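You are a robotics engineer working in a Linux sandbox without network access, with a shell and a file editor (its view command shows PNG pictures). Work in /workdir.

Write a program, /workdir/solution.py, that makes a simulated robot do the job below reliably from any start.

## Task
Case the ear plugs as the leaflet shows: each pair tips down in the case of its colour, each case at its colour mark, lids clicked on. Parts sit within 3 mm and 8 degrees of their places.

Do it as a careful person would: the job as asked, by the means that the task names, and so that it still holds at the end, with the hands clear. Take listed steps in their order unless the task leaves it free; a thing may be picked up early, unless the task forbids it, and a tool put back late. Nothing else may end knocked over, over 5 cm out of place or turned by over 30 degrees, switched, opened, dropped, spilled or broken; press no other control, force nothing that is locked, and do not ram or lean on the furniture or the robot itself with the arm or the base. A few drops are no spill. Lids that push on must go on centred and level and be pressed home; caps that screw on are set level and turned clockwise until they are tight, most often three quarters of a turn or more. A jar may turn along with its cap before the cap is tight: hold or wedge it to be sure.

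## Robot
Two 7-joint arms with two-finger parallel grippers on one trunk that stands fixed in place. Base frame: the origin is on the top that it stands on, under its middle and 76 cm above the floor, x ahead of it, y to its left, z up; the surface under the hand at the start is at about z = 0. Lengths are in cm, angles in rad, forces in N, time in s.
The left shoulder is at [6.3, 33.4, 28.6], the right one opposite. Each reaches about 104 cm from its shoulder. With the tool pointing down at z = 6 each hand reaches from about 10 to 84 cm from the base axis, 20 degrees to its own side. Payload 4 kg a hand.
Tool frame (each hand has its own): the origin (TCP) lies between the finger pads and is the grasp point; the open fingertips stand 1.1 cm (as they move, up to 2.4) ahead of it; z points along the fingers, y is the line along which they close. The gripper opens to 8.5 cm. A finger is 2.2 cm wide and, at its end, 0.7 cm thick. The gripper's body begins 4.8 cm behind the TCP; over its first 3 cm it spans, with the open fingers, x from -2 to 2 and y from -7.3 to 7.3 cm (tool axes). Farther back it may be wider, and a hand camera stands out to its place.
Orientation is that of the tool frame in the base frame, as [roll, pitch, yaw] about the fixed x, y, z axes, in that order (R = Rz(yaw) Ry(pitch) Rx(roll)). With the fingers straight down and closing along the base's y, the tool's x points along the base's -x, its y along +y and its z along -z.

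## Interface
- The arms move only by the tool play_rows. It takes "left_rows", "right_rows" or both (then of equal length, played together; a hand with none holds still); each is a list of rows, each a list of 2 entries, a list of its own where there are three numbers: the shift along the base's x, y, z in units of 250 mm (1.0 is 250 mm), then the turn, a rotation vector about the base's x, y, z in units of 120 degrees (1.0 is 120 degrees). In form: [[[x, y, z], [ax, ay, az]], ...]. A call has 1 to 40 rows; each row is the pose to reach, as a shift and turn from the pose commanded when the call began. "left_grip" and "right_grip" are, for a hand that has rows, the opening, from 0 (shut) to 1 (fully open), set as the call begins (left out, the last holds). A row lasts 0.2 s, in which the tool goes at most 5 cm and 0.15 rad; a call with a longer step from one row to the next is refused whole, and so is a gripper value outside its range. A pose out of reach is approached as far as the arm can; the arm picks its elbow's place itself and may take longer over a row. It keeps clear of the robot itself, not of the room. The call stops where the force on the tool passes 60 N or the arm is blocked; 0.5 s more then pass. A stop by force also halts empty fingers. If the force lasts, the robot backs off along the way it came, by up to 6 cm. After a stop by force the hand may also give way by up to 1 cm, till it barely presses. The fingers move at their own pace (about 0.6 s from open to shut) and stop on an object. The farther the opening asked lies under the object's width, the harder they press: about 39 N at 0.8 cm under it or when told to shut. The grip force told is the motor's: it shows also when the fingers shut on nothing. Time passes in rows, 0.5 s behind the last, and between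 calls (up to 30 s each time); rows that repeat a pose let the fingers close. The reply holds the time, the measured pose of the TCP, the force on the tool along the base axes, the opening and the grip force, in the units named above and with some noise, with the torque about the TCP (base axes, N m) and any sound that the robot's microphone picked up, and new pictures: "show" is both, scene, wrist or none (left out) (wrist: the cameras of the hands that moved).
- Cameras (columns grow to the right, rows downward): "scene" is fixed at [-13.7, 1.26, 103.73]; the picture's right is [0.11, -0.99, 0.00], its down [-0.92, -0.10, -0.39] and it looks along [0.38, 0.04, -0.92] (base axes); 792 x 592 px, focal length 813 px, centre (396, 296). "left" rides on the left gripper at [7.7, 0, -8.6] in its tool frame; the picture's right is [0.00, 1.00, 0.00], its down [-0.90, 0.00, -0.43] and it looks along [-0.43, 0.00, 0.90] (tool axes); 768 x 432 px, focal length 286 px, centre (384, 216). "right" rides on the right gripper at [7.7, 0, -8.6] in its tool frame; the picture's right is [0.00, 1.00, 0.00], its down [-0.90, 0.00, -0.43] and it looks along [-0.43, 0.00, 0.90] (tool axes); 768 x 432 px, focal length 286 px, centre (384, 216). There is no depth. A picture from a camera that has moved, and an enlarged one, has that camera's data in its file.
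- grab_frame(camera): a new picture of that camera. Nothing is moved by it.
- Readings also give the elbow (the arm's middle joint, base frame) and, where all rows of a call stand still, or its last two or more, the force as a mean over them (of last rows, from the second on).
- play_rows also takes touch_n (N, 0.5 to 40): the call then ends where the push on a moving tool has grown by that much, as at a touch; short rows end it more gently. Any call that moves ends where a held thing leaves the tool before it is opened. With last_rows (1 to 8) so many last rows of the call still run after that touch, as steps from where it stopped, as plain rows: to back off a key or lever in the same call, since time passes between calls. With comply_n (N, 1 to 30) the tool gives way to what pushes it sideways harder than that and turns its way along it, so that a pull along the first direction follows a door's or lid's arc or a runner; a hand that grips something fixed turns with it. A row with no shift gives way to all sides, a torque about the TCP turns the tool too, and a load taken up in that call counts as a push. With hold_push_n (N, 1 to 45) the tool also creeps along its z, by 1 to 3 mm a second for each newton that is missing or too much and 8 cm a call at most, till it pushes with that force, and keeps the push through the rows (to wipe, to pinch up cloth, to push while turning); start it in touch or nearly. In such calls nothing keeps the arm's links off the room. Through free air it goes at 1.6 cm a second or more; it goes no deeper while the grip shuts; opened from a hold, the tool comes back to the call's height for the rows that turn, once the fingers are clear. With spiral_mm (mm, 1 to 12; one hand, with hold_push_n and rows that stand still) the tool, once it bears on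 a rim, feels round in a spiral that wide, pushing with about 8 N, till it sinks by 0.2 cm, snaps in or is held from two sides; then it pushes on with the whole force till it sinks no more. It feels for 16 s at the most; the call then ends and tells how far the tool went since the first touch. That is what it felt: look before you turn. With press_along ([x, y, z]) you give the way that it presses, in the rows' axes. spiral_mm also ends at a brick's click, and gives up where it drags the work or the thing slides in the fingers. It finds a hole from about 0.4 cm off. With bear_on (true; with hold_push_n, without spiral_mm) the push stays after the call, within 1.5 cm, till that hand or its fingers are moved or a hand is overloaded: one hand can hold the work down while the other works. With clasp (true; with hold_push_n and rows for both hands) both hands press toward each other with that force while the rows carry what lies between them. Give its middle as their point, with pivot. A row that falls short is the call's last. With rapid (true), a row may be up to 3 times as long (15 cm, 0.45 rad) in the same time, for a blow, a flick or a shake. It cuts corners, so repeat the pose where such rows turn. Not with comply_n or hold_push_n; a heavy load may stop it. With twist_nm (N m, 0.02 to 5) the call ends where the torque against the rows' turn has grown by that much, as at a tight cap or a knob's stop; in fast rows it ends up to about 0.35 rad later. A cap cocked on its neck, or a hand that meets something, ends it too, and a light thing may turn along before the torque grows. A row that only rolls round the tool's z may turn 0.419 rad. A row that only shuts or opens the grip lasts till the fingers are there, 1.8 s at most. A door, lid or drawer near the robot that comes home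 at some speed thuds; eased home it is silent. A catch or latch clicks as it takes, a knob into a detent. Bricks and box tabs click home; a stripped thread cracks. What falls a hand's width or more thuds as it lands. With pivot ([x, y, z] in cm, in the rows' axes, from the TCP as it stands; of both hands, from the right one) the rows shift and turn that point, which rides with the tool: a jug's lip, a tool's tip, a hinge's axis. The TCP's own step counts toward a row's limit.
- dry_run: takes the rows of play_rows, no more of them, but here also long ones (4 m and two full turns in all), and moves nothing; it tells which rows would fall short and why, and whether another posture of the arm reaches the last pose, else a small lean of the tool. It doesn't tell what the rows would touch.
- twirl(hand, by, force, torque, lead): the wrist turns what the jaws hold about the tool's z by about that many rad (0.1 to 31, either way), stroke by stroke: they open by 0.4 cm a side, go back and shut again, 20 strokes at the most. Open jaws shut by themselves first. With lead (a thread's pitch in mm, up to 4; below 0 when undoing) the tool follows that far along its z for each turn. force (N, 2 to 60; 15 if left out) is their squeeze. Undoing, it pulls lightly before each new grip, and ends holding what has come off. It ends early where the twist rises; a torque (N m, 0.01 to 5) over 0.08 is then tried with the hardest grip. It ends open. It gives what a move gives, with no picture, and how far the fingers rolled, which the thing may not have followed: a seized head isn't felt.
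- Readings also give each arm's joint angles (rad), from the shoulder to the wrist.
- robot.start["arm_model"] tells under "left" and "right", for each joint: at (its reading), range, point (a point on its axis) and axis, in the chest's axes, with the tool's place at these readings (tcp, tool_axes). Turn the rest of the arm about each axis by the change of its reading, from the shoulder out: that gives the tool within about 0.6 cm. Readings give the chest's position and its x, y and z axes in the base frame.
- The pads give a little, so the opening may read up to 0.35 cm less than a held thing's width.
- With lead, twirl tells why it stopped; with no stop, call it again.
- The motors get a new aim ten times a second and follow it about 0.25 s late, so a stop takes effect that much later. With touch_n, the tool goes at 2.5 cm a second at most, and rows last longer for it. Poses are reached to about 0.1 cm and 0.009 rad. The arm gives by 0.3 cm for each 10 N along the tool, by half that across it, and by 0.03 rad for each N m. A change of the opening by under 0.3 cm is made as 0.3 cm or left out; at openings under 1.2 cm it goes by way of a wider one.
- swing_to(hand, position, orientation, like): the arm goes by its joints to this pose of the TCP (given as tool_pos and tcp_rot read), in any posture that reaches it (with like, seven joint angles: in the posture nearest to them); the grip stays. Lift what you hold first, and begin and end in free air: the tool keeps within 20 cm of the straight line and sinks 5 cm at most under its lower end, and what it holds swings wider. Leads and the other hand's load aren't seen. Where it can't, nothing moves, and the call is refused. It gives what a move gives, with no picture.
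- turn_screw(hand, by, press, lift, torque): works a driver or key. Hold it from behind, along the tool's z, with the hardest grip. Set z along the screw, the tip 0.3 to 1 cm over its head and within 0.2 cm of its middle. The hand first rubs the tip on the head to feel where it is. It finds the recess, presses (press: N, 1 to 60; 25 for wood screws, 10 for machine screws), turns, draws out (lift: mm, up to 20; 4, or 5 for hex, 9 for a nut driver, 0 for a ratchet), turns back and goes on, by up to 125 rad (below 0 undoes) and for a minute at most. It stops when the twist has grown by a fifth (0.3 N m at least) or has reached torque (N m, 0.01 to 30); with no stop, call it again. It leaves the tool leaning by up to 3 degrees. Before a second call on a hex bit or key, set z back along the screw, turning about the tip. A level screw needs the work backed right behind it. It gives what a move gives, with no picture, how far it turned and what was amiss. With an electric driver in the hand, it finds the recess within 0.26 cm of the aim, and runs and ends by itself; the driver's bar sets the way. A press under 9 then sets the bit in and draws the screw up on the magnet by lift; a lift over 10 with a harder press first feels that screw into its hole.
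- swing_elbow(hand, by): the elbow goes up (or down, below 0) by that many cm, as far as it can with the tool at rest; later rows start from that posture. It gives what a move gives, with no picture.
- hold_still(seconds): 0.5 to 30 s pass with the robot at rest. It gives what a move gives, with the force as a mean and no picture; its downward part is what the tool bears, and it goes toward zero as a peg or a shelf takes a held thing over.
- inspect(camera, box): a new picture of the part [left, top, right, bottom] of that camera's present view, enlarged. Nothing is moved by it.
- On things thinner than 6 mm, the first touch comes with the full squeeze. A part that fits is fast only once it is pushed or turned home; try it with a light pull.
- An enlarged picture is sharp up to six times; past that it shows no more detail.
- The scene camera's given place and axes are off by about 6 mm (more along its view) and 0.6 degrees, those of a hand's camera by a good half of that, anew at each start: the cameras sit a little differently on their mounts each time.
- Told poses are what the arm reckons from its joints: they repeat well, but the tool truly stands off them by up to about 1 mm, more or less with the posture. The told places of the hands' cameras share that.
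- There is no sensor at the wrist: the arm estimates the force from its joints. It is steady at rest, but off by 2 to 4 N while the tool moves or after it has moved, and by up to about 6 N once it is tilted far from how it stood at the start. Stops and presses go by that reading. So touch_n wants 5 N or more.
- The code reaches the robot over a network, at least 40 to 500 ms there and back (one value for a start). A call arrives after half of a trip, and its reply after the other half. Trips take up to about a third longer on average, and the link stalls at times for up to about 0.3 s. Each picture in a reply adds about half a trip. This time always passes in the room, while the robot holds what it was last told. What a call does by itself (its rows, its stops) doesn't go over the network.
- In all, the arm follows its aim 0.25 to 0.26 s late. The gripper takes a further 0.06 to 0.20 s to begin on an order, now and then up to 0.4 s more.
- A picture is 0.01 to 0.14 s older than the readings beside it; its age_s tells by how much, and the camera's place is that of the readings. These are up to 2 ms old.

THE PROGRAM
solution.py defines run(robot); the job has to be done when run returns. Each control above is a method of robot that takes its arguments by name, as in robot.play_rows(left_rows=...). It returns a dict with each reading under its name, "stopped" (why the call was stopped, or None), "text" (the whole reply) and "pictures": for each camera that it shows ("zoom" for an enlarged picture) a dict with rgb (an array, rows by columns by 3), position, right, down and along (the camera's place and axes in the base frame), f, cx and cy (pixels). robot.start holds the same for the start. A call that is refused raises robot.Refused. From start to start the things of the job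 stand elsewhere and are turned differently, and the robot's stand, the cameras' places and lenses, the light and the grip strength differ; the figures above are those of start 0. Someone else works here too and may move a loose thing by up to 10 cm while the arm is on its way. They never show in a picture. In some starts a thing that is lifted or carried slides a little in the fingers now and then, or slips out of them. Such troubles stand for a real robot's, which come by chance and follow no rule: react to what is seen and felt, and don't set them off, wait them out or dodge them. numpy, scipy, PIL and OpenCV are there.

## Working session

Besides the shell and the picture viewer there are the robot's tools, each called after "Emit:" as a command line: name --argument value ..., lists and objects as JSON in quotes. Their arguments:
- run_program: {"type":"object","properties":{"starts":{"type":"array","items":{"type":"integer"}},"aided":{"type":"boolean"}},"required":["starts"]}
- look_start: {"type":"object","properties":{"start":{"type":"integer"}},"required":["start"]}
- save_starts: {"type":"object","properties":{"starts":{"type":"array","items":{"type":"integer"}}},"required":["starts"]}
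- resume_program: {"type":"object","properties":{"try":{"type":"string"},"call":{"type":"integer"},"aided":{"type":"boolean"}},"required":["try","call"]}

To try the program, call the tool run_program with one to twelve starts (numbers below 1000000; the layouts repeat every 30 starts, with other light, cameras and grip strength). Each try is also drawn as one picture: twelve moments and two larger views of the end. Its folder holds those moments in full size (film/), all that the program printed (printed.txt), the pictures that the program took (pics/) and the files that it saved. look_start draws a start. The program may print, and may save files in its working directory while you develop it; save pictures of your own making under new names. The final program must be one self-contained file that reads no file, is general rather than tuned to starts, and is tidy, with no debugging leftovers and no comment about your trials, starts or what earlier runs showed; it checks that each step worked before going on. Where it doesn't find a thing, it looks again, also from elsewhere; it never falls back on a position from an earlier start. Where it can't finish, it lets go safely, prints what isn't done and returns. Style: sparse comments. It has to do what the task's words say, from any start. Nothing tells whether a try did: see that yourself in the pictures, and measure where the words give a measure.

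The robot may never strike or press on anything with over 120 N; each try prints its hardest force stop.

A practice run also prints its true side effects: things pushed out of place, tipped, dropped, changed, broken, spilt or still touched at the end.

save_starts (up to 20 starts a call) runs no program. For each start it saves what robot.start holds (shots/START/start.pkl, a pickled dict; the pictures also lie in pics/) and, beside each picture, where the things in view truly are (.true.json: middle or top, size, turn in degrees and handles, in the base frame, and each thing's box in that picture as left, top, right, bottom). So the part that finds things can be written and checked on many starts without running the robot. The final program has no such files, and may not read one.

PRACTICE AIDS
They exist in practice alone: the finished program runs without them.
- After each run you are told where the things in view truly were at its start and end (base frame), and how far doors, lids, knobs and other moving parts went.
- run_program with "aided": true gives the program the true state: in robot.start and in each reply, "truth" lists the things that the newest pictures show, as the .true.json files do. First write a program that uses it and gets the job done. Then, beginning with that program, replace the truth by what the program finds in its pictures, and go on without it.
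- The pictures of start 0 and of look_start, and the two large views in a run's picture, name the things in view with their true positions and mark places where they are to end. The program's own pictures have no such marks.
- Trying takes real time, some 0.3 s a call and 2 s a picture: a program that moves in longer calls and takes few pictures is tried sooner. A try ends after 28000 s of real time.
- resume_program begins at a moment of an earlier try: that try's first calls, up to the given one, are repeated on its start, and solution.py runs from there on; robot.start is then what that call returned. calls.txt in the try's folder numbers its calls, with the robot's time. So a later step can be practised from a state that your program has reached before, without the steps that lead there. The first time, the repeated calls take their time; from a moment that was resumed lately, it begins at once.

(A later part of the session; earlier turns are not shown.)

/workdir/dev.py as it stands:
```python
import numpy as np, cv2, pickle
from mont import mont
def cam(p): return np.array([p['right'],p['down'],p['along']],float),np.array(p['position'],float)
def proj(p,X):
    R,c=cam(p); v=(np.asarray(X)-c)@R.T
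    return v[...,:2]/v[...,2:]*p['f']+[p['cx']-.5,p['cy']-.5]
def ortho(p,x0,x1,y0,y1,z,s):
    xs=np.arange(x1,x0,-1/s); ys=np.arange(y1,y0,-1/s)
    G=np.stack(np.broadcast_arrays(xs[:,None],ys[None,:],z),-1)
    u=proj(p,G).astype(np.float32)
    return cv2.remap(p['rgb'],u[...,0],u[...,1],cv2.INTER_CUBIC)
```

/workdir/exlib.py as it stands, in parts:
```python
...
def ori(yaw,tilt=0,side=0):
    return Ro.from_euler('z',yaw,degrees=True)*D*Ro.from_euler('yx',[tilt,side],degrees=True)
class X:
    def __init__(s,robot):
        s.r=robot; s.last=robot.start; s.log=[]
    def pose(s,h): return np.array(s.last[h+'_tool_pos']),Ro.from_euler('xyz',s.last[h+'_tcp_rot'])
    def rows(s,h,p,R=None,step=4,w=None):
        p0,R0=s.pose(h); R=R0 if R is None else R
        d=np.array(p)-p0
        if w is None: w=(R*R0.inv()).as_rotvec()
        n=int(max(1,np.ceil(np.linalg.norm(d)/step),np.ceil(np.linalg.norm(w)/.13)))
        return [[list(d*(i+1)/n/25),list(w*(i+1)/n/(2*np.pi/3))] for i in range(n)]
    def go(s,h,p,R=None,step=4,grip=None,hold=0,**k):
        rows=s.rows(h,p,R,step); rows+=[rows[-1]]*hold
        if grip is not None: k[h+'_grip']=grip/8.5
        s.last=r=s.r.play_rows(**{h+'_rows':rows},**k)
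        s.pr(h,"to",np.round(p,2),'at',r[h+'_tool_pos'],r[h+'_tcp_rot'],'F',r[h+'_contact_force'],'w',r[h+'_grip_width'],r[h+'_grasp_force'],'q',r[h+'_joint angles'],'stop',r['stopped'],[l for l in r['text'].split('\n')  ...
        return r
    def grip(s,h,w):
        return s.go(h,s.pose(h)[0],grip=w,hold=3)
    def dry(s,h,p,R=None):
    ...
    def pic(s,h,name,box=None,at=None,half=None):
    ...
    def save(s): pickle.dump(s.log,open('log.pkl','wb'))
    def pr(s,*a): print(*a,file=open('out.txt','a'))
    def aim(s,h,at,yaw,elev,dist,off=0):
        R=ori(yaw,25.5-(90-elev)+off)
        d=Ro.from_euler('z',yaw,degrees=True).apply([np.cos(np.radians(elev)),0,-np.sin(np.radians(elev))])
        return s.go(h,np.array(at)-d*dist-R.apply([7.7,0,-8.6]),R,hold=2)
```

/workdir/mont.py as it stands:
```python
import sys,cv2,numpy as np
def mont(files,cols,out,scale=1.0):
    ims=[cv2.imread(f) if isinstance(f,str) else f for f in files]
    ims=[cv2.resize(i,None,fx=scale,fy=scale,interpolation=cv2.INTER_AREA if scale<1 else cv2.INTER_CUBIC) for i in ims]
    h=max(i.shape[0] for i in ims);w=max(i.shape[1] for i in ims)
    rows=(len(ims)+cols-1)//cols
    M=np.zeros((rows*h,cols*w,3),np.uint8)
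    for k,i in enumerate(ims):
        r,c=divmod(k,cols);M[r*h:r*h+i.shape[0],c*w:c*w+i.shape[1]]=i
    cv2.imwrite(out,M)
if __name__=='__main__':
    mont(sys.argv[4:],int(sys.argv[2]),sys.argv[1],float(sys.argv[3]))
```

```bash
cd /workdir; cat >> dev.py <<'E'
from scipy.spatial.transform import Rotation as Ro
def fix(p,dr=(.0078,.0069,0),dt=(-.334,.07,-.157)):
    R,c=cam(p); p=dict(p); p['position']=c+R.T@dt; R=Ro.from_rotvec(dr).as_matrix().T@R
    p['right'],p['down'],p['along']=R; return p
E
python3 - <<'E'
from dev import *
L=pickle.load(open('runs/006_start0/log.pkl','rb'))
mont([p['rgb'][:,128:640,::-1] for p in L],4,'v/a.png')
E
```

```text
(no output)
```

View /workdir/v/a.png

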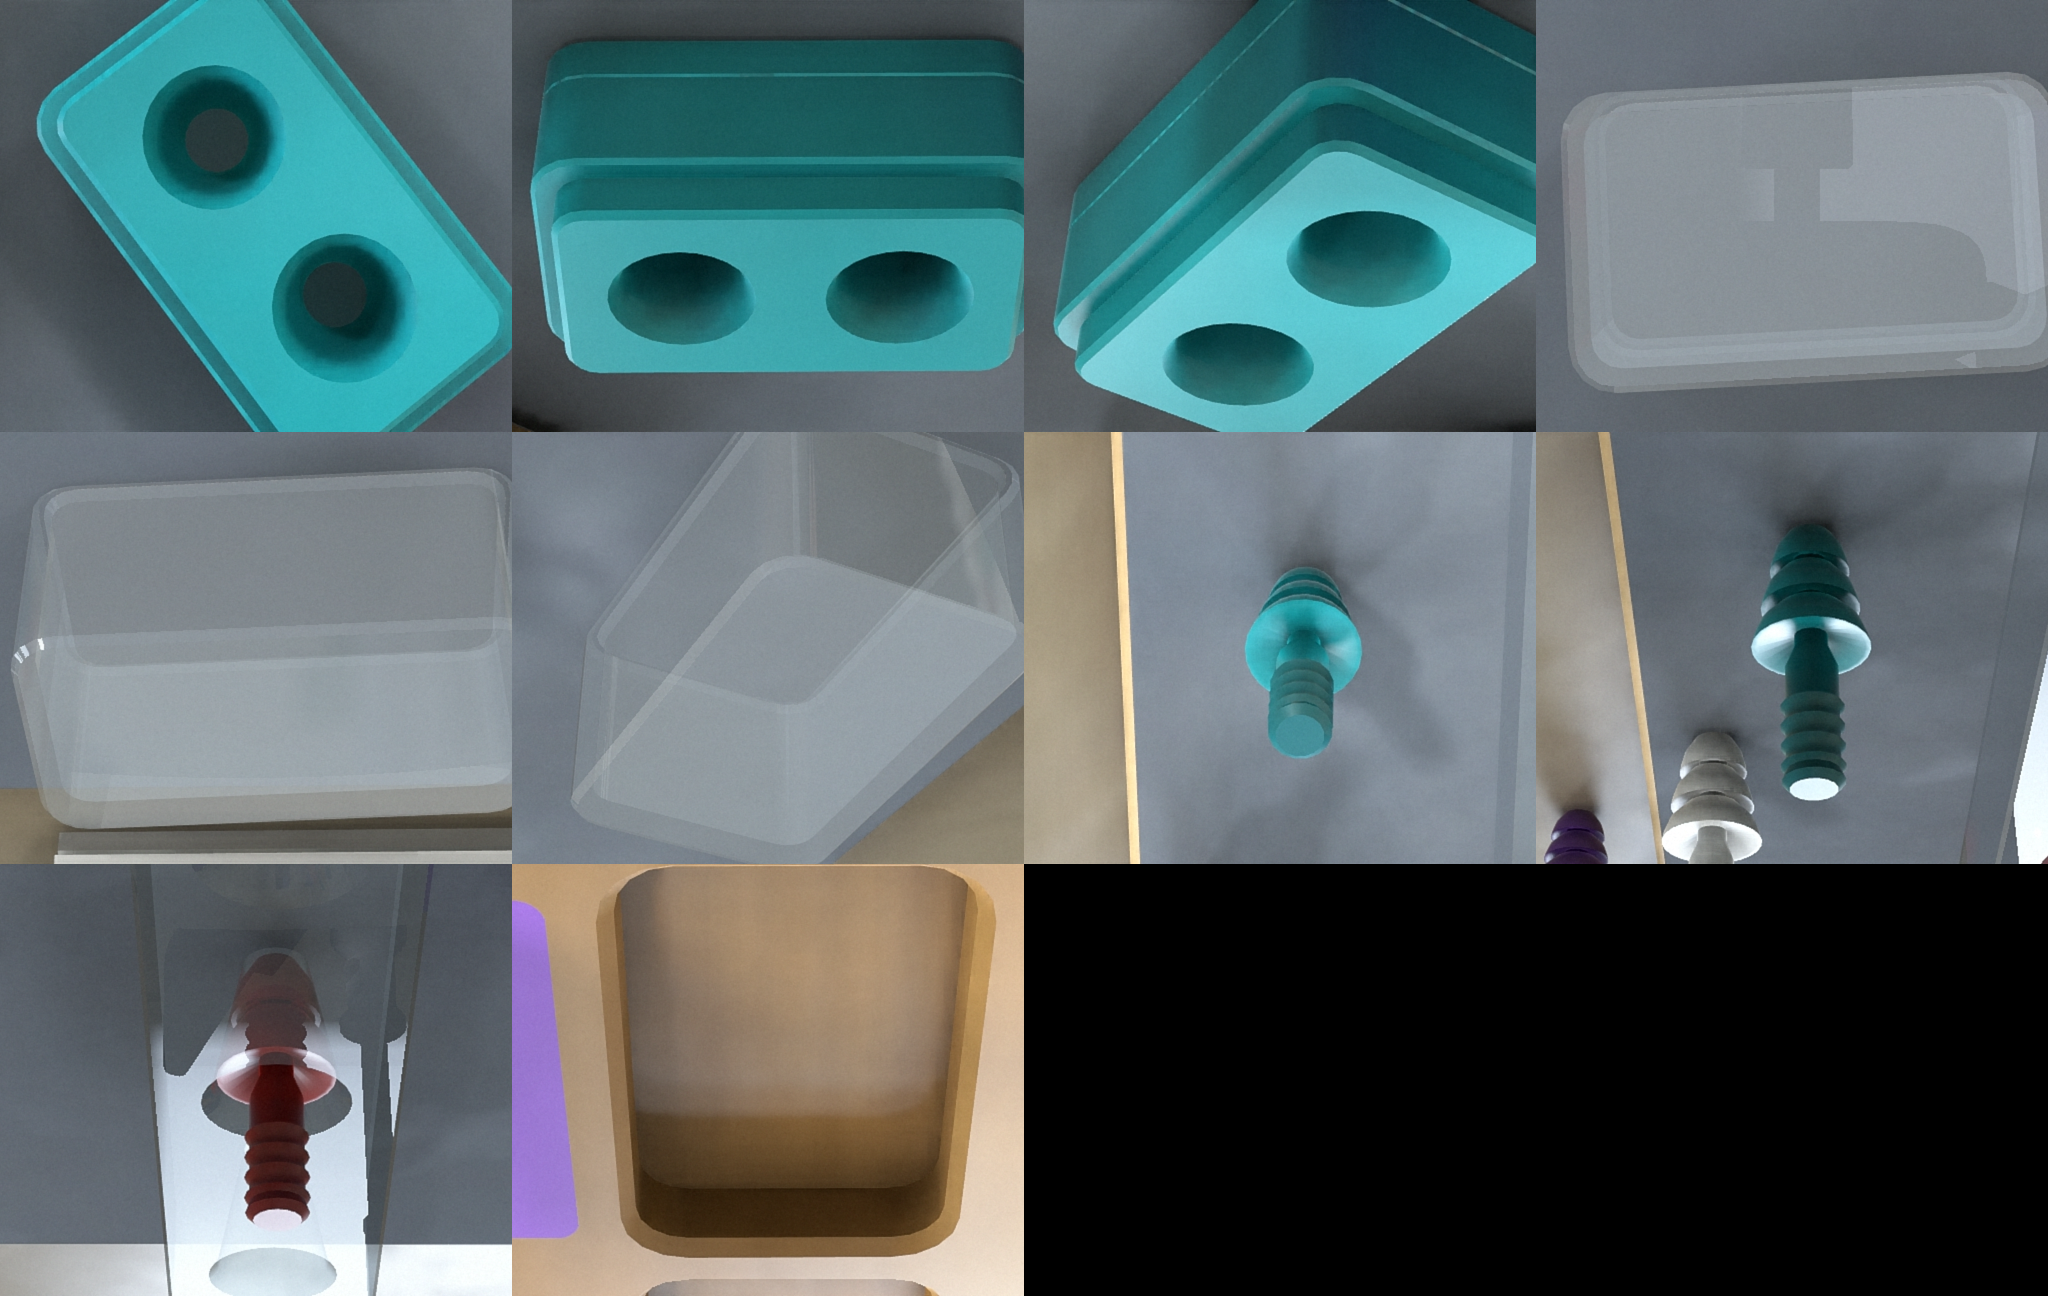

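```bash
cd /workdir; cat >> dev.py <<'E'
def ray(p,u,v):
    R,c=cam(p); return c,np.array([(u+.5-p['cx'])/p['f'],(v+.5-p['cy'])/p['f'],1])@R
def hit(p,u,v,n,d):
    c,r=ray(p,u,v); n=np.array(n,float); return c+r*(d-n@c)/(n@r)
E
python3 - <<'E'
from dev import *
np.set_printoptions(precision=2,suppress=True)
L=[fix(p) for p in pickle.load(open('runs/006_start0/log.pkl','rb'))]
def px(i,X,Y): return L[i],X-512*(i%4)+128,Y-432*(i//4)
a=np.radians(38);ex=np.array([np.cos(a),np.sin(a),0]);ey=np.array([-np.sin(a),np.cos(a),0]);C=np.array([30.8,19.5,0])
loc=lambda P:np.array([(P-C)@ex,(P-C)@ey,P[2]])
Z=[0,0,1]
print('c0 holes'); 
for X,Y in[(143,137),(283,137),(213,65),(213,209),(273,307),(415,307),(343,234),(343,382)]: print(loc(hit(*px(0,X,Y),Z,3.2)),end='')
print('\nbottom');
for X,Y in[(185,140),(248,140),(302,294),(366,294)]: print(loc(hit(*px(0,X,Y),Z,.9)),end='')
print('\nc1 top')
for X,Y in[(790,219),(790,372),(566,280),(608,298),(755,298),(826,298),(974,298)]: print(loc(hit(*px(1,X,Y),Z,3.2)),end='')
print('\nwall')
for X,Y in[(790,40),(790,74),(790,157),(790,163)]: print(loc(hit(*px(1,X,Y),ey,ey@C+1.6)),end='')
print('\nspigot')
for X,Y in[(790,177),(790,210)]: print(loc(hit(*px(1,X,Y),ey,ey@C+1.42)),end='')
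print('\nplug')
for X,Y in[(1800,526),(1828,526),(1776,560),(1845,560),(1762,600),(1858,600),(1752,646),(1871,646),(1785,680),(1839,680),(1781,740),(1846,740),(1782,780),(1846,780),(1791,789),(1839,789),(1814,778),(1814,801)]:
    P=hit(*px(7,X,Y),[0,1,0],-20.3);print(P[[0,2]],end='')
print('\npocket')
for X,Y in[(790,1256),(790,1237),(603,1050),(623,1050),(977,1050),(957,1050),(790,1280)]: print(hit(*px(9,X,Y),Z,3.1),end='')
for d in(-5.85,-5.9): print(hit(*px(9,790,1237),[0,1,0],d),hit(*px(9,790,1188),[0,1,0],d))
print('lid')
a=np.radians(-87);ex=np.array([np.cos(a),np.sin(a),0]);ey=np.array([-np.sin(a),np.cos(a),0]);C=np.array([40.3,-4.4,0])
for X,Y in[(270,476),(270,491),(270,657),(270,640)]: print(loc(hit(*px(4,X,Y),Z,.9)),end='')
for X,Y in[(270,623),(270,636),(270,820)]: print(loc(hit(*px(4,X,Y),Z,3.2)),end='')
E
```

```text
c0 holes
[-1.58 -0.68  3.2 ][-0.64  0.53  3.2 ][-1.74  0.41  3.2 ][-0.5  -0.55  3.2 ][ 0.72 -0.67  3.2 ][1.66 0.54 3.2 ][0.58 0.4  3.2 ][ 1.8  -0.56  3.2 ]
bottom
[-1.37 -0.37  0.9 ][-0.88  0.25  0.9 ][ 1.01 -0.38  0.9 ][1.5  0.25 0.9 ]
c1 top
[0.01 1.17 3.2 ][ 0.03 -1.42  3.2 ][-2.33  0.21  3.2 ][-1.91 -0.09  3.2 ][-0.35 -0.1   3.2 ][ 0.4  -0.11  3.2 ][ 1.97 -0.12  3.2 ]
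wall
[0.04 1.6  1.04][0.03 1.6  1.57][0.01 1.6  2.75][0.01 1.6  2.83]
spigot
[0.01 1.42 2.86][0.   1.42 3.3 ]
plug
[22.66  0.85][22.97  0.85][22.39  1.29][23.14  1.3 ][22.24  1.8 ][23.27  1.81][22.14  2.36][23.38  2.37][22.48  2.77][23.04  2.77][22.43  3.45][23.09  3.46][22.44  3.89][23.07  3.89][22.53  3.98][23.    3.99][22.76  3.87][22.75  4.11]
pocket
[30.55 -6.13  3.1 ][30.55 -5.78  3.1 ][28.69 -2.75  3.1 ][28.89 -2.75  3.1 ][32.32 -2.76  3.1 ][32.13 -2.76  3.1 ][30.56 -6.58  3.1 ][30.55 -5.85  3.05] [30.56 -5.85  2.41]
[30.55 -5.9   3.02] [30.56 -5.9   2.37]
lid
[ 0.03 -1.54  0.9 ][ 0.04 -1.31  0.9 ][0.19 1.48 0.9 ][0.17 1.17 0.9 ][ 0.05 -1.75  3.2 ][ 0.06 -1.55  3.2 ][0.21 1.52 3.2 ]
```

```bash
cd /workdir
cat exlib.py - > solution.py <<'E'
def run(robot):
    x=X(robot)
    x.go('left',[35,55,48],ori(0)); x.go('left',[8,66,48],ori(0))
    h='right'
    def exact(p,R,**k):
        x.go(h,p,R,hold=1,**k); x.go(h,p,R,hold=1)
    def inhand(n): x.pic(h,n,box=[256,200,512,344])
    def tr(): 
        r=robot.grab_frame(camera=h); x.pr([(t['name'][7:],t['centre'],t['tilt'],t['yaw']) for t in r['truth'] if abs(t['centre'][0]-30.5)<3 and abs(t['centre'][1]-3)<4] if isinstance(r['truth'],list) else r['truth'])
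    x.go(h,[32,19,14],ori(-142),grip=5)
    exact([30.8,19.5,6.5],ori(-142)); x.go(h,[30.8,19.5,4.25],ori(-142),step=1,hold=1); inhand('a')
    x.grip(h,2.4); inhand('b')
    x.go(h,[30.8,19.5,8],ori(-142),step=2)
    exact([30.5,3.1,7],ori(-90)); inhand('c')
    x.go(h,[30.5,3.1,5.3],ori(-90),step=.2,touch_n=8)
    x.grip(h,4.4); x.go(h,[30.5,3.1,10],ori(-90)); tr()
    for P,hy,push in(([36.2,-31.6,3.9],1.95,True),([32.7,-19,4.1],4.25,False)):
        x.go(h,[P[0],P[1],10],ori(-90),grip=2)
        exact([P[0],P[1],P[2]+3.2],ori(-90)); x.go(h,[P[0],P[1],P[2]+2.44-(.6 if push else 1.0)],ori(-90),step=.5,hold=1); inhand('d')
        x.grip(h,0); x.go(h,[P[0],P[1],11],ori(-90),step=2); inhand('e')
        exact([30.5,hy,10.2],ori(-90)); inhand('f')
        if push: x.go(h,[30.5,hy,7],ori(-90),step=.2,touch_n=8)
        else: x.go(h,[30.5,hy,7.5],ori(-90),step=.5,hold=1)
        inhand('g'); x.grip(h,1.6); x.go(h,[30.5,hy,11],ori(-90)); tr()
    x.go(h,[40.3,-4.4,11],ori(-87),grip=4.6)
    exact([40.3,-4.4,6.2],ori(-87)); x.go(h,[40.3,-4.4,4.0],ori(-87),step=1,hold=1); inhand('h')
    x.grip(h,2.4); x.go(h,[40.3,-4.4,10],ori(-87),step=2); inhand('i')
    exact([30.5,3.1,9.5],ori(-90)); inhand('j')
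    x.go(h,[30.5,3.1,6.5],ori(-90),step=.2,touch_n=6); tr()
    for k in range(6):
        p=x.pose(h)[0]; r=x.r.play_rows(right_rows=[[[0,0,-.15/25],[0,0,0]]]*4); x.last=r; x.pr(r['right_tool_pos'],r['right_contact_force'],[l for l in r['text'].split('\n') if not l.startswith(('left','right','chest','time'))])
    tr()
    x.go(h,x.pose(h)[0]); x.grip(h,4.4); x.go(h,[30.5,3.1,11],ori(-90)); tr(); x.pic(h,'k',at=[30.5,3.1,5],half=[128,72])
    x.save()
E
```

```text
(no output)
```

Emit:
run_program --starts '[0]' --aided true

```text
start 0: the program ran to its end; ended at 88 s after 74 calls; force stops 0; side effects: none; picture: runs/007_start0/film.png
truly, at the start (base frame, cm): sample case middle [19.0, 29.6, 1.8], turned -142.0 degrees; sample ear plug middle [26.3, -27.4, 2.6], turned -90.0 degrees; sample ear plug middle [32.7, -19.0, 2.6], turned -90.0 degrees; sample case middle [30.8, 19.5, 2.1], turned 38.0 degrees; sample ear plug middle [22.7, -20.3, 2.4], turned -78.0 degrees; sample ear plug middle [36.2, -31.6, 2.4], turned 18.0 degrees; sample case middle [34.5, 26.9, 2.1], turned -121.0 degrees; sample ear plug middle [19.3, -29.1, 1.5], turned 32.0 degrees; sample ear plug middle [29.3, -25.9, 2.4], turned -53.0 degrees; sample case middle [21.5, 18.4, 2.1], turned 134.0 degrees; sample ear plug middle [21.5, -25.0, 2.4], turned -26.0 degrees; sample ear plug middle [32.7, -27.4, 2.6], turned -90.0 degrees; sample case lid middle [40.3, 13.2, 2.1], turned -86.0 degrees; sample case lid middle [39.3, 6.5, 2.1], turned 19.0 degrees; sample case lid middle [40.3, -4.4, 2.1], turned -87.0 degrees; sample case lid middle [44.4, -15.8, 2.1], turned -146.0 degrees
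truly, at the end (base frame, cm): sample case middle [19.0, 29.6, 1.8], turned -142.0 degrees; sample ear plug middle [26.3, -27.4, 2.6], turned -90.0 degrees; sample ear plug middle [30.5, 5.8, 4.7], turned 107.0 degrees; sample case middle [30.6, 3.0, 3.5], turned 90.0 degrees; sample ear plug middle [22.7, -20.3, 2.4], turned -78.0 degrees; sample ear plug middle [30.6, 1.9, 4.4], turned 26.0 degrees; sample case middle [34.5, 26.9, 2.1], turned -121.0 degrees; sample ear plug middle [19.3, -29.1, 1.5], turned 32.0 degrees; sample ear plug middle [29.3, -25.9, 2.4], turned -53.0 degrees; sample case middle [21.5, 18.4, 2.1], turned 134.0 degrees; sample ear plug middle [21.5, -25.0, 2.4], turned -26.0 degrees; sample ear plug middle [32.7, -27.4, 2.6], turned -90.0 degrees; sample case lid middle [40.3, 13.2, 2.1], turned -86.0 degrees; sample case lid middle [39.3, 6.5, 2.1], turned 19.0 degrees; sample case lid middle [30.5, 4.1, 5.5], turned -89.0 degrees; sample case lid middle [44.4, -15.8, 2.1], turned -146.0 degrees
```

```bash
cd /workdir; sed -e 's/ q \[[^]]*\]//' -e 's/^right to//' runs/007_start0/out.txt | tail -n +5 | awk 'NR>2' | grep -v "^ \[[^]]*\] at .* w \(4\.9\|5\.0\|1\.9\|2\.0\)" | cut -c1-230; python3 - <<'E'
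from dev import *
L=pickle.load(open('runs/007_start0/log.pkl','rb'))
print([p['name'] for p in L])
mont([p['rgb'][:,64:704,::-1] for p in L],5,'v/a.png',.6)
E
```

```text
 [30.82 19.5   4.22] at [30.82, 19.49, 4.22] [-3.138, 0.003, 0.665] F [0.9, -1.9, 0.7] w 3.2 30.2 stop None []
 [30.8 19.5  8. ] at [30.75, 19.51, 7.99] [-3.138, 0.001, 0.667] F [0.7, 0.0, -0.2] w 3.2 30.6 stop None []
 [30.5  3.1  7. ] at [30.51, 3.12, 6.98] [3.138, 0.0, 1.569] F [1.3, 0.2, -0.1] w 3.2 30.7 stop None []
 [30.5  3.1  7. ] at [30.48, 3.13, 7.05] [3.136, -0.002, 1.569] F [1.2, 0.8, 0.0] w 3.2 30.3 stop None []
 [30.5  3.1  5.3] at [30.55, 3.09, 5.62] [-3.138, 0.001, 1.569] F [0.2, 0.1, 6.5] w 3.2 30.7 stop None []
 [30.55  3.09  5.62] at [30.54, 3.07, 5.63] [-3.138, 0.001, 1.569] F [1.2, 0.0, -0.4] w 4.4 0.0 stop None []
 [30.5  3.1 10. ] at [30.44, 3.06, 9.71] [-3.138, 0.0, 1.567] F [1.7, 0.1, 0.1] w 4.4 0.1 stop None []
[('case', [30.5, 3.1, 3.5], 0, 90.0)]
 [ 36.23 -31.58   5.72] at [36.23, -31.58, 5.73] [-3.138, -0.002, 1.569] F [1.3, 0.2, -0.4] w 0.51 36.4 stop None []
 [ 36.2 -31.6  11. ] at [36.12, -31.59, 11.0] [-3.142, 0.005, 1.578] F [1.1, 1.1, 0.2] w 0.51 36.8 stop None []
 [30.5   1.95 10.2 ] at [30.47, 1.95, 10.17] [-3.138, -0.003, 1.565] F [0.9, 0.3, 0.1] w 0.51 36.1 stop None []
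 [30.5   1.95 10.2 ] at [30.56, 1.94, 10.16] [3.135, 0.004, 1.576] F [0.5, 0.5, -0.5] w 0.51 36.3 stop None []
 [30.5   1.95  7.  ] at [30.5, 1.94, 7.71] [-3.14, 0.004, 1.566] F [0.3, 0.1, 1.2] w 0.51 36.5 stop stopped in row 16 (right hand): the force on the tool changed by as much as was asked; the commanded pose now lies on the row's li
 [30.5   1.94  7.71] at [30.51, 1.95, 7.71] [-3.138, -0.005, 1.565] F [0.2, 0.5, 0.1] w 1.6 0.0 stop None []
 [30.5   1.95 11.  ] at [30.45, 1.95, 11.04] [-3.14, 0.003, 1.574] F [1.1, 0.8, -0.5] w 1.6 0.1 stop None []
[('case', [30.5, 3.1, 3.5], 0, 90.0), ('ear plug', [30.5, 2.0, 4.4], 0, 19.0)]
 [ 32.65 -18.99   5.58] at [32.66, -18.98, 5.58] [-3.138, -0.002, 1.569] F [0.7, -1.2, 0.4] w 0.51 36.0 stop None []
 [ 32.7 -19.   11. ] at [32.74, -19.08, 11.06] [3.14, 0.004, 1.569] F [0.2, 1.1, 0.4] w 0.51 36.6 stop None []
 [30.5   4.25 10.2 ] at [30.44, 4.35, 10.04] [3.142, -0.007, 1.576] F [0.2, -0.2, -0.8] w 0.51 36.3 stop None []
 [30.5   4.25 10.2 ] at [30.57, 4.24, 10.29] [3.14, 0.002, 1.567] F [2.1, -0.3, -0.6] w 0.51 36.3 stop None []
 [30.5   4.25  7.5 ] at [30.59, 4.86, 8.45] [3.135, -0.012, 1.569] F [-0.2, 5.4, 16.1] w 0.51 36.1 stop None []
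 [30.59  4.86  8.45] at [30.56, 4.9, 8.49] [3.135, -0.014, 1.569] F [0.7, 0.4, 0.2] w 1.6 0.0 stop None []
 [30.5   4.25 11.  ] at [30.39, 3.59, 10.03] [-3.135, 0.014, 1.569] F [1.0, 0.9, -0.1] w 1.6 0.0 stop None []
[('ear plug', [30.4, 4.9, 5.2], 67, -111.0), ('case', [30.5, 3.0, 3.5], 0, 90.0), ('ear plug', [30.5, 1.9, 4.4], 0, 26.0)]
 [40.3 -4.4 11. ] at [40.38, -4.42, 10.97] [-3.141, 0.004, 1.63] F [0.5, -0.4, 0.8] w 4.61 0.1 stop None []
 [40.3 -4.4  6.2] at [40.21, -4.37, 6.21] [3.14, 0.002, 1.62] F [1.6, 0.5, 0.3] w 4.61 0.1 stop None []
 [40.3 -4.4  6.2] at [40.36, -4.38, 6.21] [3.139, -0.009, 1.62] F [0.7, 0.0, -0.1] w 4.61 0.0 stop None []
 [40.3 -4.4  4. ] at [40.32, -4.43, 3.98] [-3.135, 0.003, 1.627] F [0.3, -0.4, 1.2] w 4.61 0.1 stop None []
 [40.32 -4.43  3.98] at [40.32, -4.43, 3.97] [-3.135, 0.003, 1.627] F [0.3, -0.4, 1.2] w 3.2 34.5 stop None []
 [40.3 -4.4 10. ] at [40.25, -4.41, 10.03] [3.138, 0.003, 1.627] F [1.3, -0.6, -0.3] w 3.2 34.5 stop None []
 [30.5  3.1  9.5] at [30.48, 3.13, 9.46] [3.138, -0.005, 1.569] F [1.9, -0.1, -0.1] w 3.2 34.5 stop None []
 [30.5  3.1  9.5] at [30.52, 3.12, 9.47] [-3.136, 0.005, 1.569] F [2.8, -0.1, 0.4] w 3.2 34.4 stop None []
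 [30.5  3.1  6.5] at [30.61, 3.3, 7.86] [-3.141, -0.009, 1.571] F [0.5, 3.0, 1.5] w 3.2 34.4 stop stopped in row 12 (right hand): the force on the tool changed by as much as was asked; the commanded pose now lies on the row's line
[('ear plug', [30.5, 5.1, 5.3], 135, 111.0), ('case', [30.5, 3.0, 3.4], 0, 90.0), ('ear plug', [30.6, 1.9, 4.4], 0, 26.0), ('case lid', [30.6, 3.4, 6.0], 1, -90.0)]
[30.59, 3.28, 7.81] [1.9, 3.9, 3.0] []
[30.6, 3.36, 7.69] [-0.5, 4.8, 2.9] []
[30.59, 3.36, 7.66] [0.2, 5.5, 7.2] []
[30.6, 3.37, 7.65] [-0.4, 5.2, 8.9] []
[30.62, 3.38, 7.64] [-0.6, 4.8, 11.2] []
[30.63, 3.37, 7.63] [-1.3, 4.0, 15.4] []
[('ear plug', [30.6, 5.3, 5.2], 150, 108.0), ('case', [30.6, 3.0, 3.4], 0, 90.0), ('ear plug', [30.6, 1.9, 4.4], 0, 26.0), ('case lid', [30.7, 3.4, 5.7], 1, -90.0)]
 [30.63  3.37  7.63] at [30.63, 3.38, 7.63] [3.14, -0.007, 1.569] F [-1.3, 4.0, 15.2] w 3.2 34.5 stop None []
 [30.63  3.38  7.63] at [30.63, 3.45, 7.69] [3.14, -0.009, 1.569] F [0.7, -0.7, 0.9] w 4.4 0.0 stop None []
 [30.5  3.1 11. ] at [30.36, 2.79, 10.2] [-3.138, 0.009, 1.571] F [1.9, 0.4, 1.0] w 4.4 0.0 stop None []
[('ear plug', [30.5, 5.8, 4.7], 158, 107.0), ('case', [30.6, 3.0, 3.5], 0, 90.0), ('ear plug', [30.6, 1.9, 4.4], 2, 26.0), ('case lid', [30.5, 4.1, 5.5], 6, -89.0)]
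['a', 'b', 'c', 'd', 'e', 'f', 'g', 'd', 'e', 'f', 'g', 'h', 'i', 'j', 'k']
```

View /workdir/v/a.png

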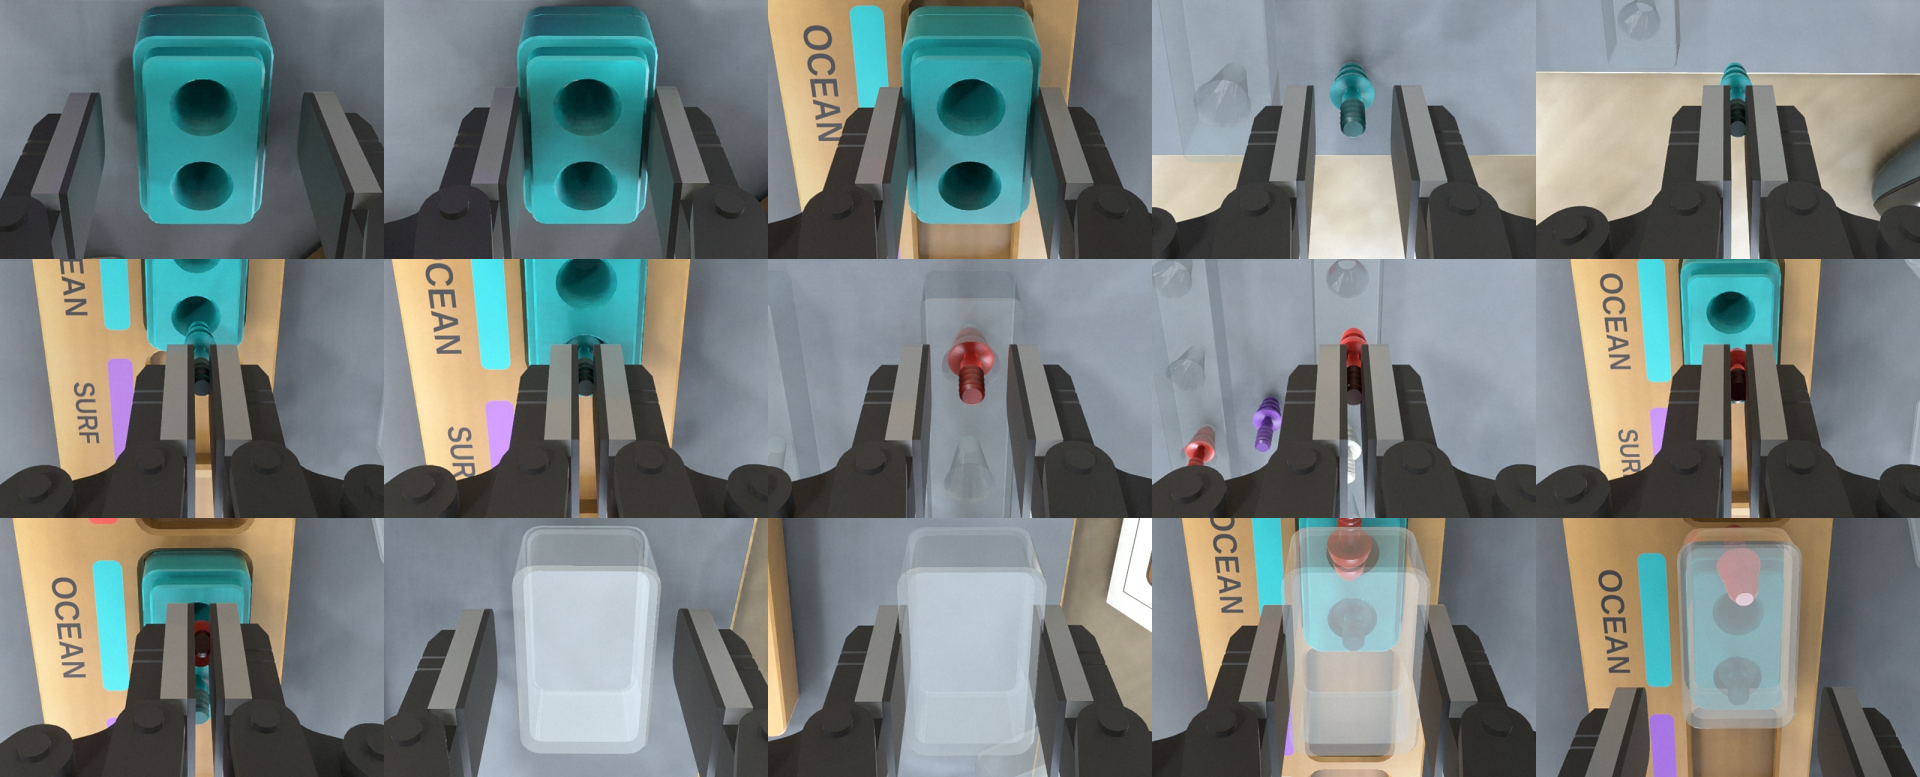

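```bash
cd /workdir; grep -h "stopped in" runs/007_start0/out.txt | head -1 | sed 's/.*stop stopped/stopped/' | cut -c1-700
python3 - <<'E'
s=open('/workdir/exlib.py').read()
s=s.replace("s.r=robot; s.last=robot.start; s.log=[]","s.r=robot; s.last=robot.start; s.log=[]; s.cmd={h:s.pose(h) for h in('left','right')}")
s=s.replace("p0,R0=s.pose(h); R=R0 if R is None else R","p0,R0=s.cmd[h]; R=R0 if R is None else R")
s=s.replace("        s.pr(h,\"to\",","        s.cmd[h]=s.pose(h) if r['stopped'] else (np.array(p,float),s.cmd[h][1] if R is None else R)\n        s.pr(h[0],")
s=s.replace("return s.go(h,s.pose(h)[0],grip=w,hold=3)","return s.go(h,s.cmd[h][0],grip=w,hold=0)")
s=s.replace("'q',r[h+'_joint angles'],'stop',r['stopped'],[l for l","[l[:60] for l")
open('/workdir/exlib.py','w').write(s)
E
cat exlib.py - > solution.py <<'E'
def run(robot):
    x=X(robot)
    x.go('left',[35,55,48],ori(0)); x.go('left',[8,66,48],ori(0))
    h='right'
    def exact(p,R,**k):
        x.go(h,p,R,hold=1,**k)
    def inhand(n): x.pic(h,n,box=[256,200,512,344])
    def tr(): 
        r=robot.grab_frame(camera=h); x.pr([(t['name'][7:],t['centre'],t['tilt'],t['yaw']) for t in r['truth'] if abs(t['centre'][0]-30.5)<3 and abs(t['centre'][1]-3)<4] if isinstance(r['truth'],list) else r['truth'])
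    x.go(h,[32,19,14],ori(-142),grip=5)
    exact([30.8,19.5,6.5],ori(-142)); x.go(h,[30.8,19.5,4.25],ori(-142),step=1,hold=1)
    x.grip(h,2.4)
    x.go(h,[30.8,19.5,8],ori(-142),step=2)
    exact([30.5,3.1,7],ori(-90))
    x.go(h,[30.5,3.1,5.6],ori(-90),step=.3)
    x.grip(h,4.4); x.go(h,[30.5,3.1,10],ori(-90)); tr()
    for P,hy,push in(([36.2,-31.6,3.9],1.95,True),([32.7,-19,4.1],4.25,False)):
        x.go(h,[P[0],P[1],10],ori(-90),grip=2)
        exact([P[0],P[1],P[2]+3.2],ori(-90)); x.go(h,[P[0],P[1],P[2]+2.44-.9],ori(-90),step=.5,hold=1)
        x.grip(h,0); x.go(h,[P[0],P[1],11.5],ori(-90),step=2)
        exact([30.5,hy,11.5],ori(-90))
        if push: x.go(h,[30.5,hy,7.44-.4],ori(-90),step=.3,hold=2)
        else: x.go(h,[30.5,hy+.2,7.44+.6],ori(-90),step=.5,hold=1)
        x.grip(h,1.6); x.go(h,[30.5,hy,11],ori(-90)); tr()
    x.pic(h,'k',at=[30.5,3.1,5],half=[64,36])
    x.go(h,[40.3,-4.4,11],ori(-87),grip=4.6)
    exact([40.3,-4.4,6.2],ori(-87)); x.go(h,[40.3,-4.4,4.0],ori(-87),step=1,hold=1)
    x.grip(h,2.4); x.go(h,[40.3,-4.4,10],ori(-87),step=2)
    exact([30.5,3.1,10],ori(-90)); inhand('j')
    x.go(h,[30.5,3.1,8],ori(-90),step=.4)
    for k in range(10):
        x.go(h,[30.5,3.1,7.85-k*.15],hold=2)
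        if k in(3,6): tr()
    tr()
    x.grip(h,4.4); x.go(h,[30.5,3.1,11],ori(-90)); tr(); x.pic(h,'k',at=[30.5,3.1,5],half=[64,36])
    x.go(h,[30.5,3.1,10],ori(-90),grip=0,hold=3)
    for k in range(8):
        x.go(h,[30.5,3.1,9.1-k*.2],hold=2)
    x.go(h,[30.5,3.1,11],ori(-90),grip=8.5); tr()
    x.aim(h,[30.5,3.1,4.5],0,40,19,10); x.pic(h,'k',at=[30.5,3.1,4.5],half=[64,36])
    x.save()
E
```

```text
stopped in row 16 (right hand): the force on the tool changed by as much as was asked; the commanded pose now lies on the row's line, as far along as the tool got ["stopped in row 16 (right hand): the force on the tool changed by as much as was asked; the commanded pose now lies on the row's line, as far along as the tool got"]
```

Emit:
run_program --starts '[0]' --aided true

```text
start 0: the program ran to its end; ended at 91 s after 71 calls; force stops 0; side effects: none; picture: runs/008_start0/film.png
truly, at the start (base frame, cm): sample case middle [19.0, 29.6, 1.8], turned -142.0 degrees; sample ear plug middle [26.3, -27.4, 2.6], turned -90.0 degrees; sample ear plug middle [32.7, -19.0, 2.6], turned -90.0 degrees; sample case middle [30.8, 19.5, 2.1], turned 38.0 degrees; sample ear plug middle [22.7, -20.3, 2.4], turned -78.0 degrees; sample ear plug middle [36.2, -31.6, 2.4], turned 18.0 degrees; sample case middle [34.5, 26.9, 2.1], turned -121.0 degrees; sample ear plug middle [19.3, -29.1, 1.5], turned 32.0 degrees; sample ear plug middle [29.3, -25.9, 2.4], turned -53.0 degrees; sample case middle [21.5, 18.4, 2.1], turned 134.0 degrees; sample ear plug middle [21.5, -25.0, 2.4], turned -26.0 degrees; sample ear plug middle [32.7, -27.4, 2.6], turned -90.0 degrees; sample case lid middle [40.3, 13.2, 2.1], turned -86.0 degrees; sample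 case lid middle [39.3, 6.5, 2.1], turned 19.0 degrees; sample case lid middle [40.3, -4.4, 2.1], turned -87.0 degrees; sample case lid middle [44.4, -15.8, 2.1], turned -146.0 degrees
truly, at the end (base frame, cm): sample case middle [19.0, 29.6, 1.8], turned -142.0 degrees; sample ear plug middle [26.3, -27.4, 2.6], turned -90.0 degrees; sample ear plug middle [30.6, 4.3, 4.4], turned -89.0 degrees; sample case middle [30.6, 3.1, 3.5], turned 90.0 degrees; sample ear plug middle [22.7, -20.3, 2.4], turned -78.0 degrees; sample ear plug middle [30.5, 2.0, 4.4], turned 19.0 degrees; sample case middle [34.5, 26.9, 2.1], turned -121.0 degrees; sample ear plug middle [19.3, -29.1, 1.5], turned 32.0 degrees; sample ear plug middle [29.3, -25.9, 2.4], turned -53.0 degrees; sample case middle [21.5, 18.4, 2.1], turned 134.0 degrees; sample ear plug middle [21.5, -25.0, 2.4], turned -26.0 degrees; sample ear plug middle [32.7, -27.4, 2.6], turned -90.0 degrees; sample case lid middle [40.3, 13.2, 2.1], turned -86.0 degrees; sample case lid middle [39.3, 6.5, 2.1], turned 19.0 degrees; sample case lid middle [30.6, 3.1, 5.3], turned -90.0 degrees; sample case lid middle [44.4, -15.8, 2.1], turned -146.0 degrees
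```

```bash
cd /workdir; tail -n +7 runs/008_start0/out.txt | sed -e 's/ at \(\[[^]]*\]\) \[[^]]*\]/ \1/' | awk 'NR<6 || NR>12' | cut -c1-200; python3 - <<'E'
from dev import *
L=pickle.load(open('runs/008_start0/log.pkl','rb'))
print([p['name'] for p in L])
mont([p['rgb'][:,64:704,::-1] for p in L],4,'v/a.png',.7)
E
```

```text
r [30.8 19.5  8. ] [30.84, 19.55, 7.98] F [2.5, 0.1, 0.1] w 3.2 30.5 []
r [30.5  3.1  7. ] [30.47, 3.16, 6.96] F [1.0, 1.3, 0.2] w 3.2 31.0 []
r [30.5  3.1  5.6] [30.53, 3.11, 5.69] F [1.3, 0.1, 1.6] w 3.2 30.8 []
r [30.5  3.1  5.6] [30.53, 3.1, 5.56] F [1.4, -0.6, -0.3] w 4.4 0.0 []
r [30.5  3.1 10. ] [30.49, 3.08, 10.02] F [2.7, -0.1, 0.5] w 4.4 0.1 []
r [30.5   1.95  7.04] [30.55, 2.01, 7.41] F [0.6, -0.2, 9.4] w 0.51 36.3 []
r [30.5   1.95  7.04] [30.54, 2.0, 7.42] F [2.0, 1.5, -0.2] w 1.6 0.0 []
r [30.5   1.95 11.  ] [30.53, 1.99, 11.07] F [1.1, 0.4, 0.1] w 1.6 0.0 []
[('case', [30.5, 3.1, 3.5], 0, 90.0), ('ear plug', [30.5, 2.0, 4.4], 0, 19.0)]
r [ 32.7 -19.   10. ] [32.64, -19.07, 9.99] F [0.9, -0.9, -0.6] w 2.0 0.1 []
r [ 32.7 -19.    7.3] [32.7, -19.03, 7.3] F [0.2, 0.6, 0.1] w 2.0 0.0 []
r [ 32.7  -19.     5.64] [32.72, -19.03, 5.64] F [0.0, 0.3, -0.2] w 2.0 0.0 []
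r [ 32.7  -19.     5.64] [32.71, -19.03, 5.63] F [0.2, 0.6, -0.4] w 0.51 36.0 []
r [ 32.7 -19.   11.5] [32.72, -19.03, 11.52] F [1.0, 0.8, 0.7] w 0.51 35.9 []
r [30.5   4.25 11.5 ] [30.47, 4.26, 11.56] F [1.0, -0.6, -1.6] w 0.51 35.9 []
r [30.5   4.45  8.04] [30.5, 4.46, 8.06] F [1.7, -0.6, 0.2] w 0.51 35.8 []
r [30.5   4.45  8.04] [30.5, 4.46, 8.06] F [1.8, -0.4, 0.2] w 1.6 0.1 []
r [30.5   4.25 11.  ] [30.56, 4.26, 11.05] F [1.5, -0.5, 0.3] w 1.6 0.1 []
[('ear plug', [30.6, 4.3, 4.4], 0, -89.0), ('case', [30.5, 3.1, 3.5], 0, 90.0), ('ear plug', [30.5, 2.0, 4.4], 0, 19.0)]
r [40.3 -4.4 11. ] [40.3, -4.46, 11.0] F [1.1, -1.0, -0.7] w 4.61 0.1 []
r [40.3 -4.4  6.2] [40.33, -4.43, 6.17] F [1.7, 0.8, 0.2] w 4.61 0.1 []
r [40.3 -4.4  4. ] [40.33, -4.4, 3.99] F [1.2, -0.9, 0.2] w 4.61 0.1 []
r [40.3 -4.4  4. ] [40.34, -4.42, 3.97] F [0.4, -0.2, -1.1] w 3.2 30.9 []
r [40.3 -4.4 10. ] [40.27, -4.44, 10.06] F [1.9, 0.1, 1.5] w 3.2 30.9 []
r [30.5  3.1 10. ] [30.53, 3.12, 10.0] F [1.5, -0.3, 0.6] w 3.2 30.5 []
r [30.5  3.1  8. ] [30.52, 3.07, 7.97] F [0.5, 1.4, 0.4] w 3.2 31.0 []
r [30.5   3.1   7.85] [30.54, 3.1, 7.86] F [0.8, 1.2, 0.5] w 3.2 31.0 []
r [30.5  3.1  7.7] [30.54, 3.11, 7.75] F [1.8, 0.6, 0.7] w 3.2 30.8 []
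r [30.5   3.1   7.55] [30.56, 3.09, 7.55] F [1.9, 1.1, 1.5] w 3.2 30.8 []
r [30.5  3.1  7.4] [30.54, 3.08, 7.43] F [1.4, 1.4, 0.9] w 3.2 30.9 []
[('ear plug', [30.6, 4.3, 4.4], 0, -89.0), ('case', [30.5, 3.1, 3.5], 0, 90.0), ('ear plug', [30.5, 2.0, 4.4], 0, 19.0), ('case lid', [30.6, 3.1, 5.6], 0, -90.0)]
r [30.5   3.1   7.25] [30.55, 3.1, 7.28] F [1.0, 1.3, 0.6] w 3.2 30.4 []
r [30.5  3.1  7.1] [30.56, 3.11, 7.27] F [0.8, 0.9, 2.6] w 3.2 30.6 []
r [30.5   3.1   6.95] [30.57, 3.15, 7.25] F [0.4, 0.3, 6.8] w 3.2 31.1 []
[('ear plug', [30.6, 4.3, 4.4], 0, -89.0), ('case', [30.6, 3.1, 3.4], 0, 90.0), ('ear plug', [30.5, 2.0, 4.4], 0, 19.0), ('case lid', [30.6, 3.2, 5.4], 0, -90.0)]
r [30.5  3.1  6.8] [30.57, 3.17, 7.23] F [1.1, -0.3, 8.8] w 3.2 31.0 []
r [30.5   3.1   6.65] [30.58, 3.17, 7.21] F [-0.8, -0.4, 12.8] w 3.2 30.7 []
r [30.5  3.1  6.5] [30.58, 3.17, 7.21] F [-0.1, -0.7, 14.7] w 3.2 31.1 []
[('ear plug', [30.6, 4.3, 4.4], 0, -89.0), ('case', [30.6, 3.2, 3.4], 0, 90.0), ('ear plug', [30.5, 2.0, 4.4], 0, 19.0), ('case lid', [30.6, 3.2, 5.3], 0, -90.0)]
r [30.5  3.1  6.5] [30.56, 3.16, 7.25] F [0.6, 1.7, -0.6] w 4.4 0.0 []
r [30.5  3.1 11. ] [30.55, 3.07, 11.01] F [1.0, 0.6, -0.3] w 4.4 0.0 []
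[('ear plug', [30.6, 4.3, 4.4], 0, -89.0), ('case', [30.6, 3.1, 3.5], 0, 90.0), ('ear plug', [30.5, 2.0, 4.4], 0, 19.0), ('case lid', [30.6, 3.2, 5.4], 0, -90.0)]
r [30.5  3.1 10. ] [30.51, 3.09, 9.98] F [1.1, 0.5, 1.5] w 0.0 27.6 []
r [30.5  3.1  9.1] [30.48, 3.09, 9.05] F [1.4, -0.2, 0.5] w 0.0 27.4 []
r [30.5  3.1  8.9] [30.51, 3.15, 8.95] F [1.0, -0.1, 0.2] w 0.0 27.8 []
r [30.5  3.1  8.7] [30.54, 3.18, 8.9] F [0.8, 0.0, 2.7] w 0.0 28.4 []
r [30.5  3.1  8.5] [30.55, 3.17, 8.86] F [-0.1, -1.2, 7.7] w 0.0 29.1 []
r [30.5  3.1  8.3] [30.56, 3.17, 8.85] F [-0.7, -0.6, 9.7] w 0.0 29.4 []
r [30.5  3.1  8.1] [30.55, 3.17, 8.83] F [-0.3, -1.5, 13.4] w 0.0 29.2 []
r [30.5  3.1  7.9] [30.56, 3.17, 8.81] F [-0.8, -2.5, 17.6] w 0.0 28.6 []
r [30.5  3.1  7.7] [30.52, 3.15, 8.68] F [-1.2, -4.1, 20.5] w 0.0 28.9 ['heard: snap']
r [30.5  3.1 11. ] [30.52, 3.12, 11.0] F [1.1, 0.2, 1.0] w 8.51 0.0 []
[('ear plug', [30.6, 4.3, 4.4], 0, -89.0), ('case', [30.6, 3.1, 3.5], 0, 90.0), ('ear plug', [30.5, 2.0, 4.4], 0, 19.0), ('case lid', [30.6, 3.1, 5.3], 0, -90.0)]
r [25.55  3.1  10.31] [25.57, 3.08, 10.3] F [-0.5, -1.1, 0.9] w 8.51 0.2 []
['k', 'j', 'k', 'k']
```

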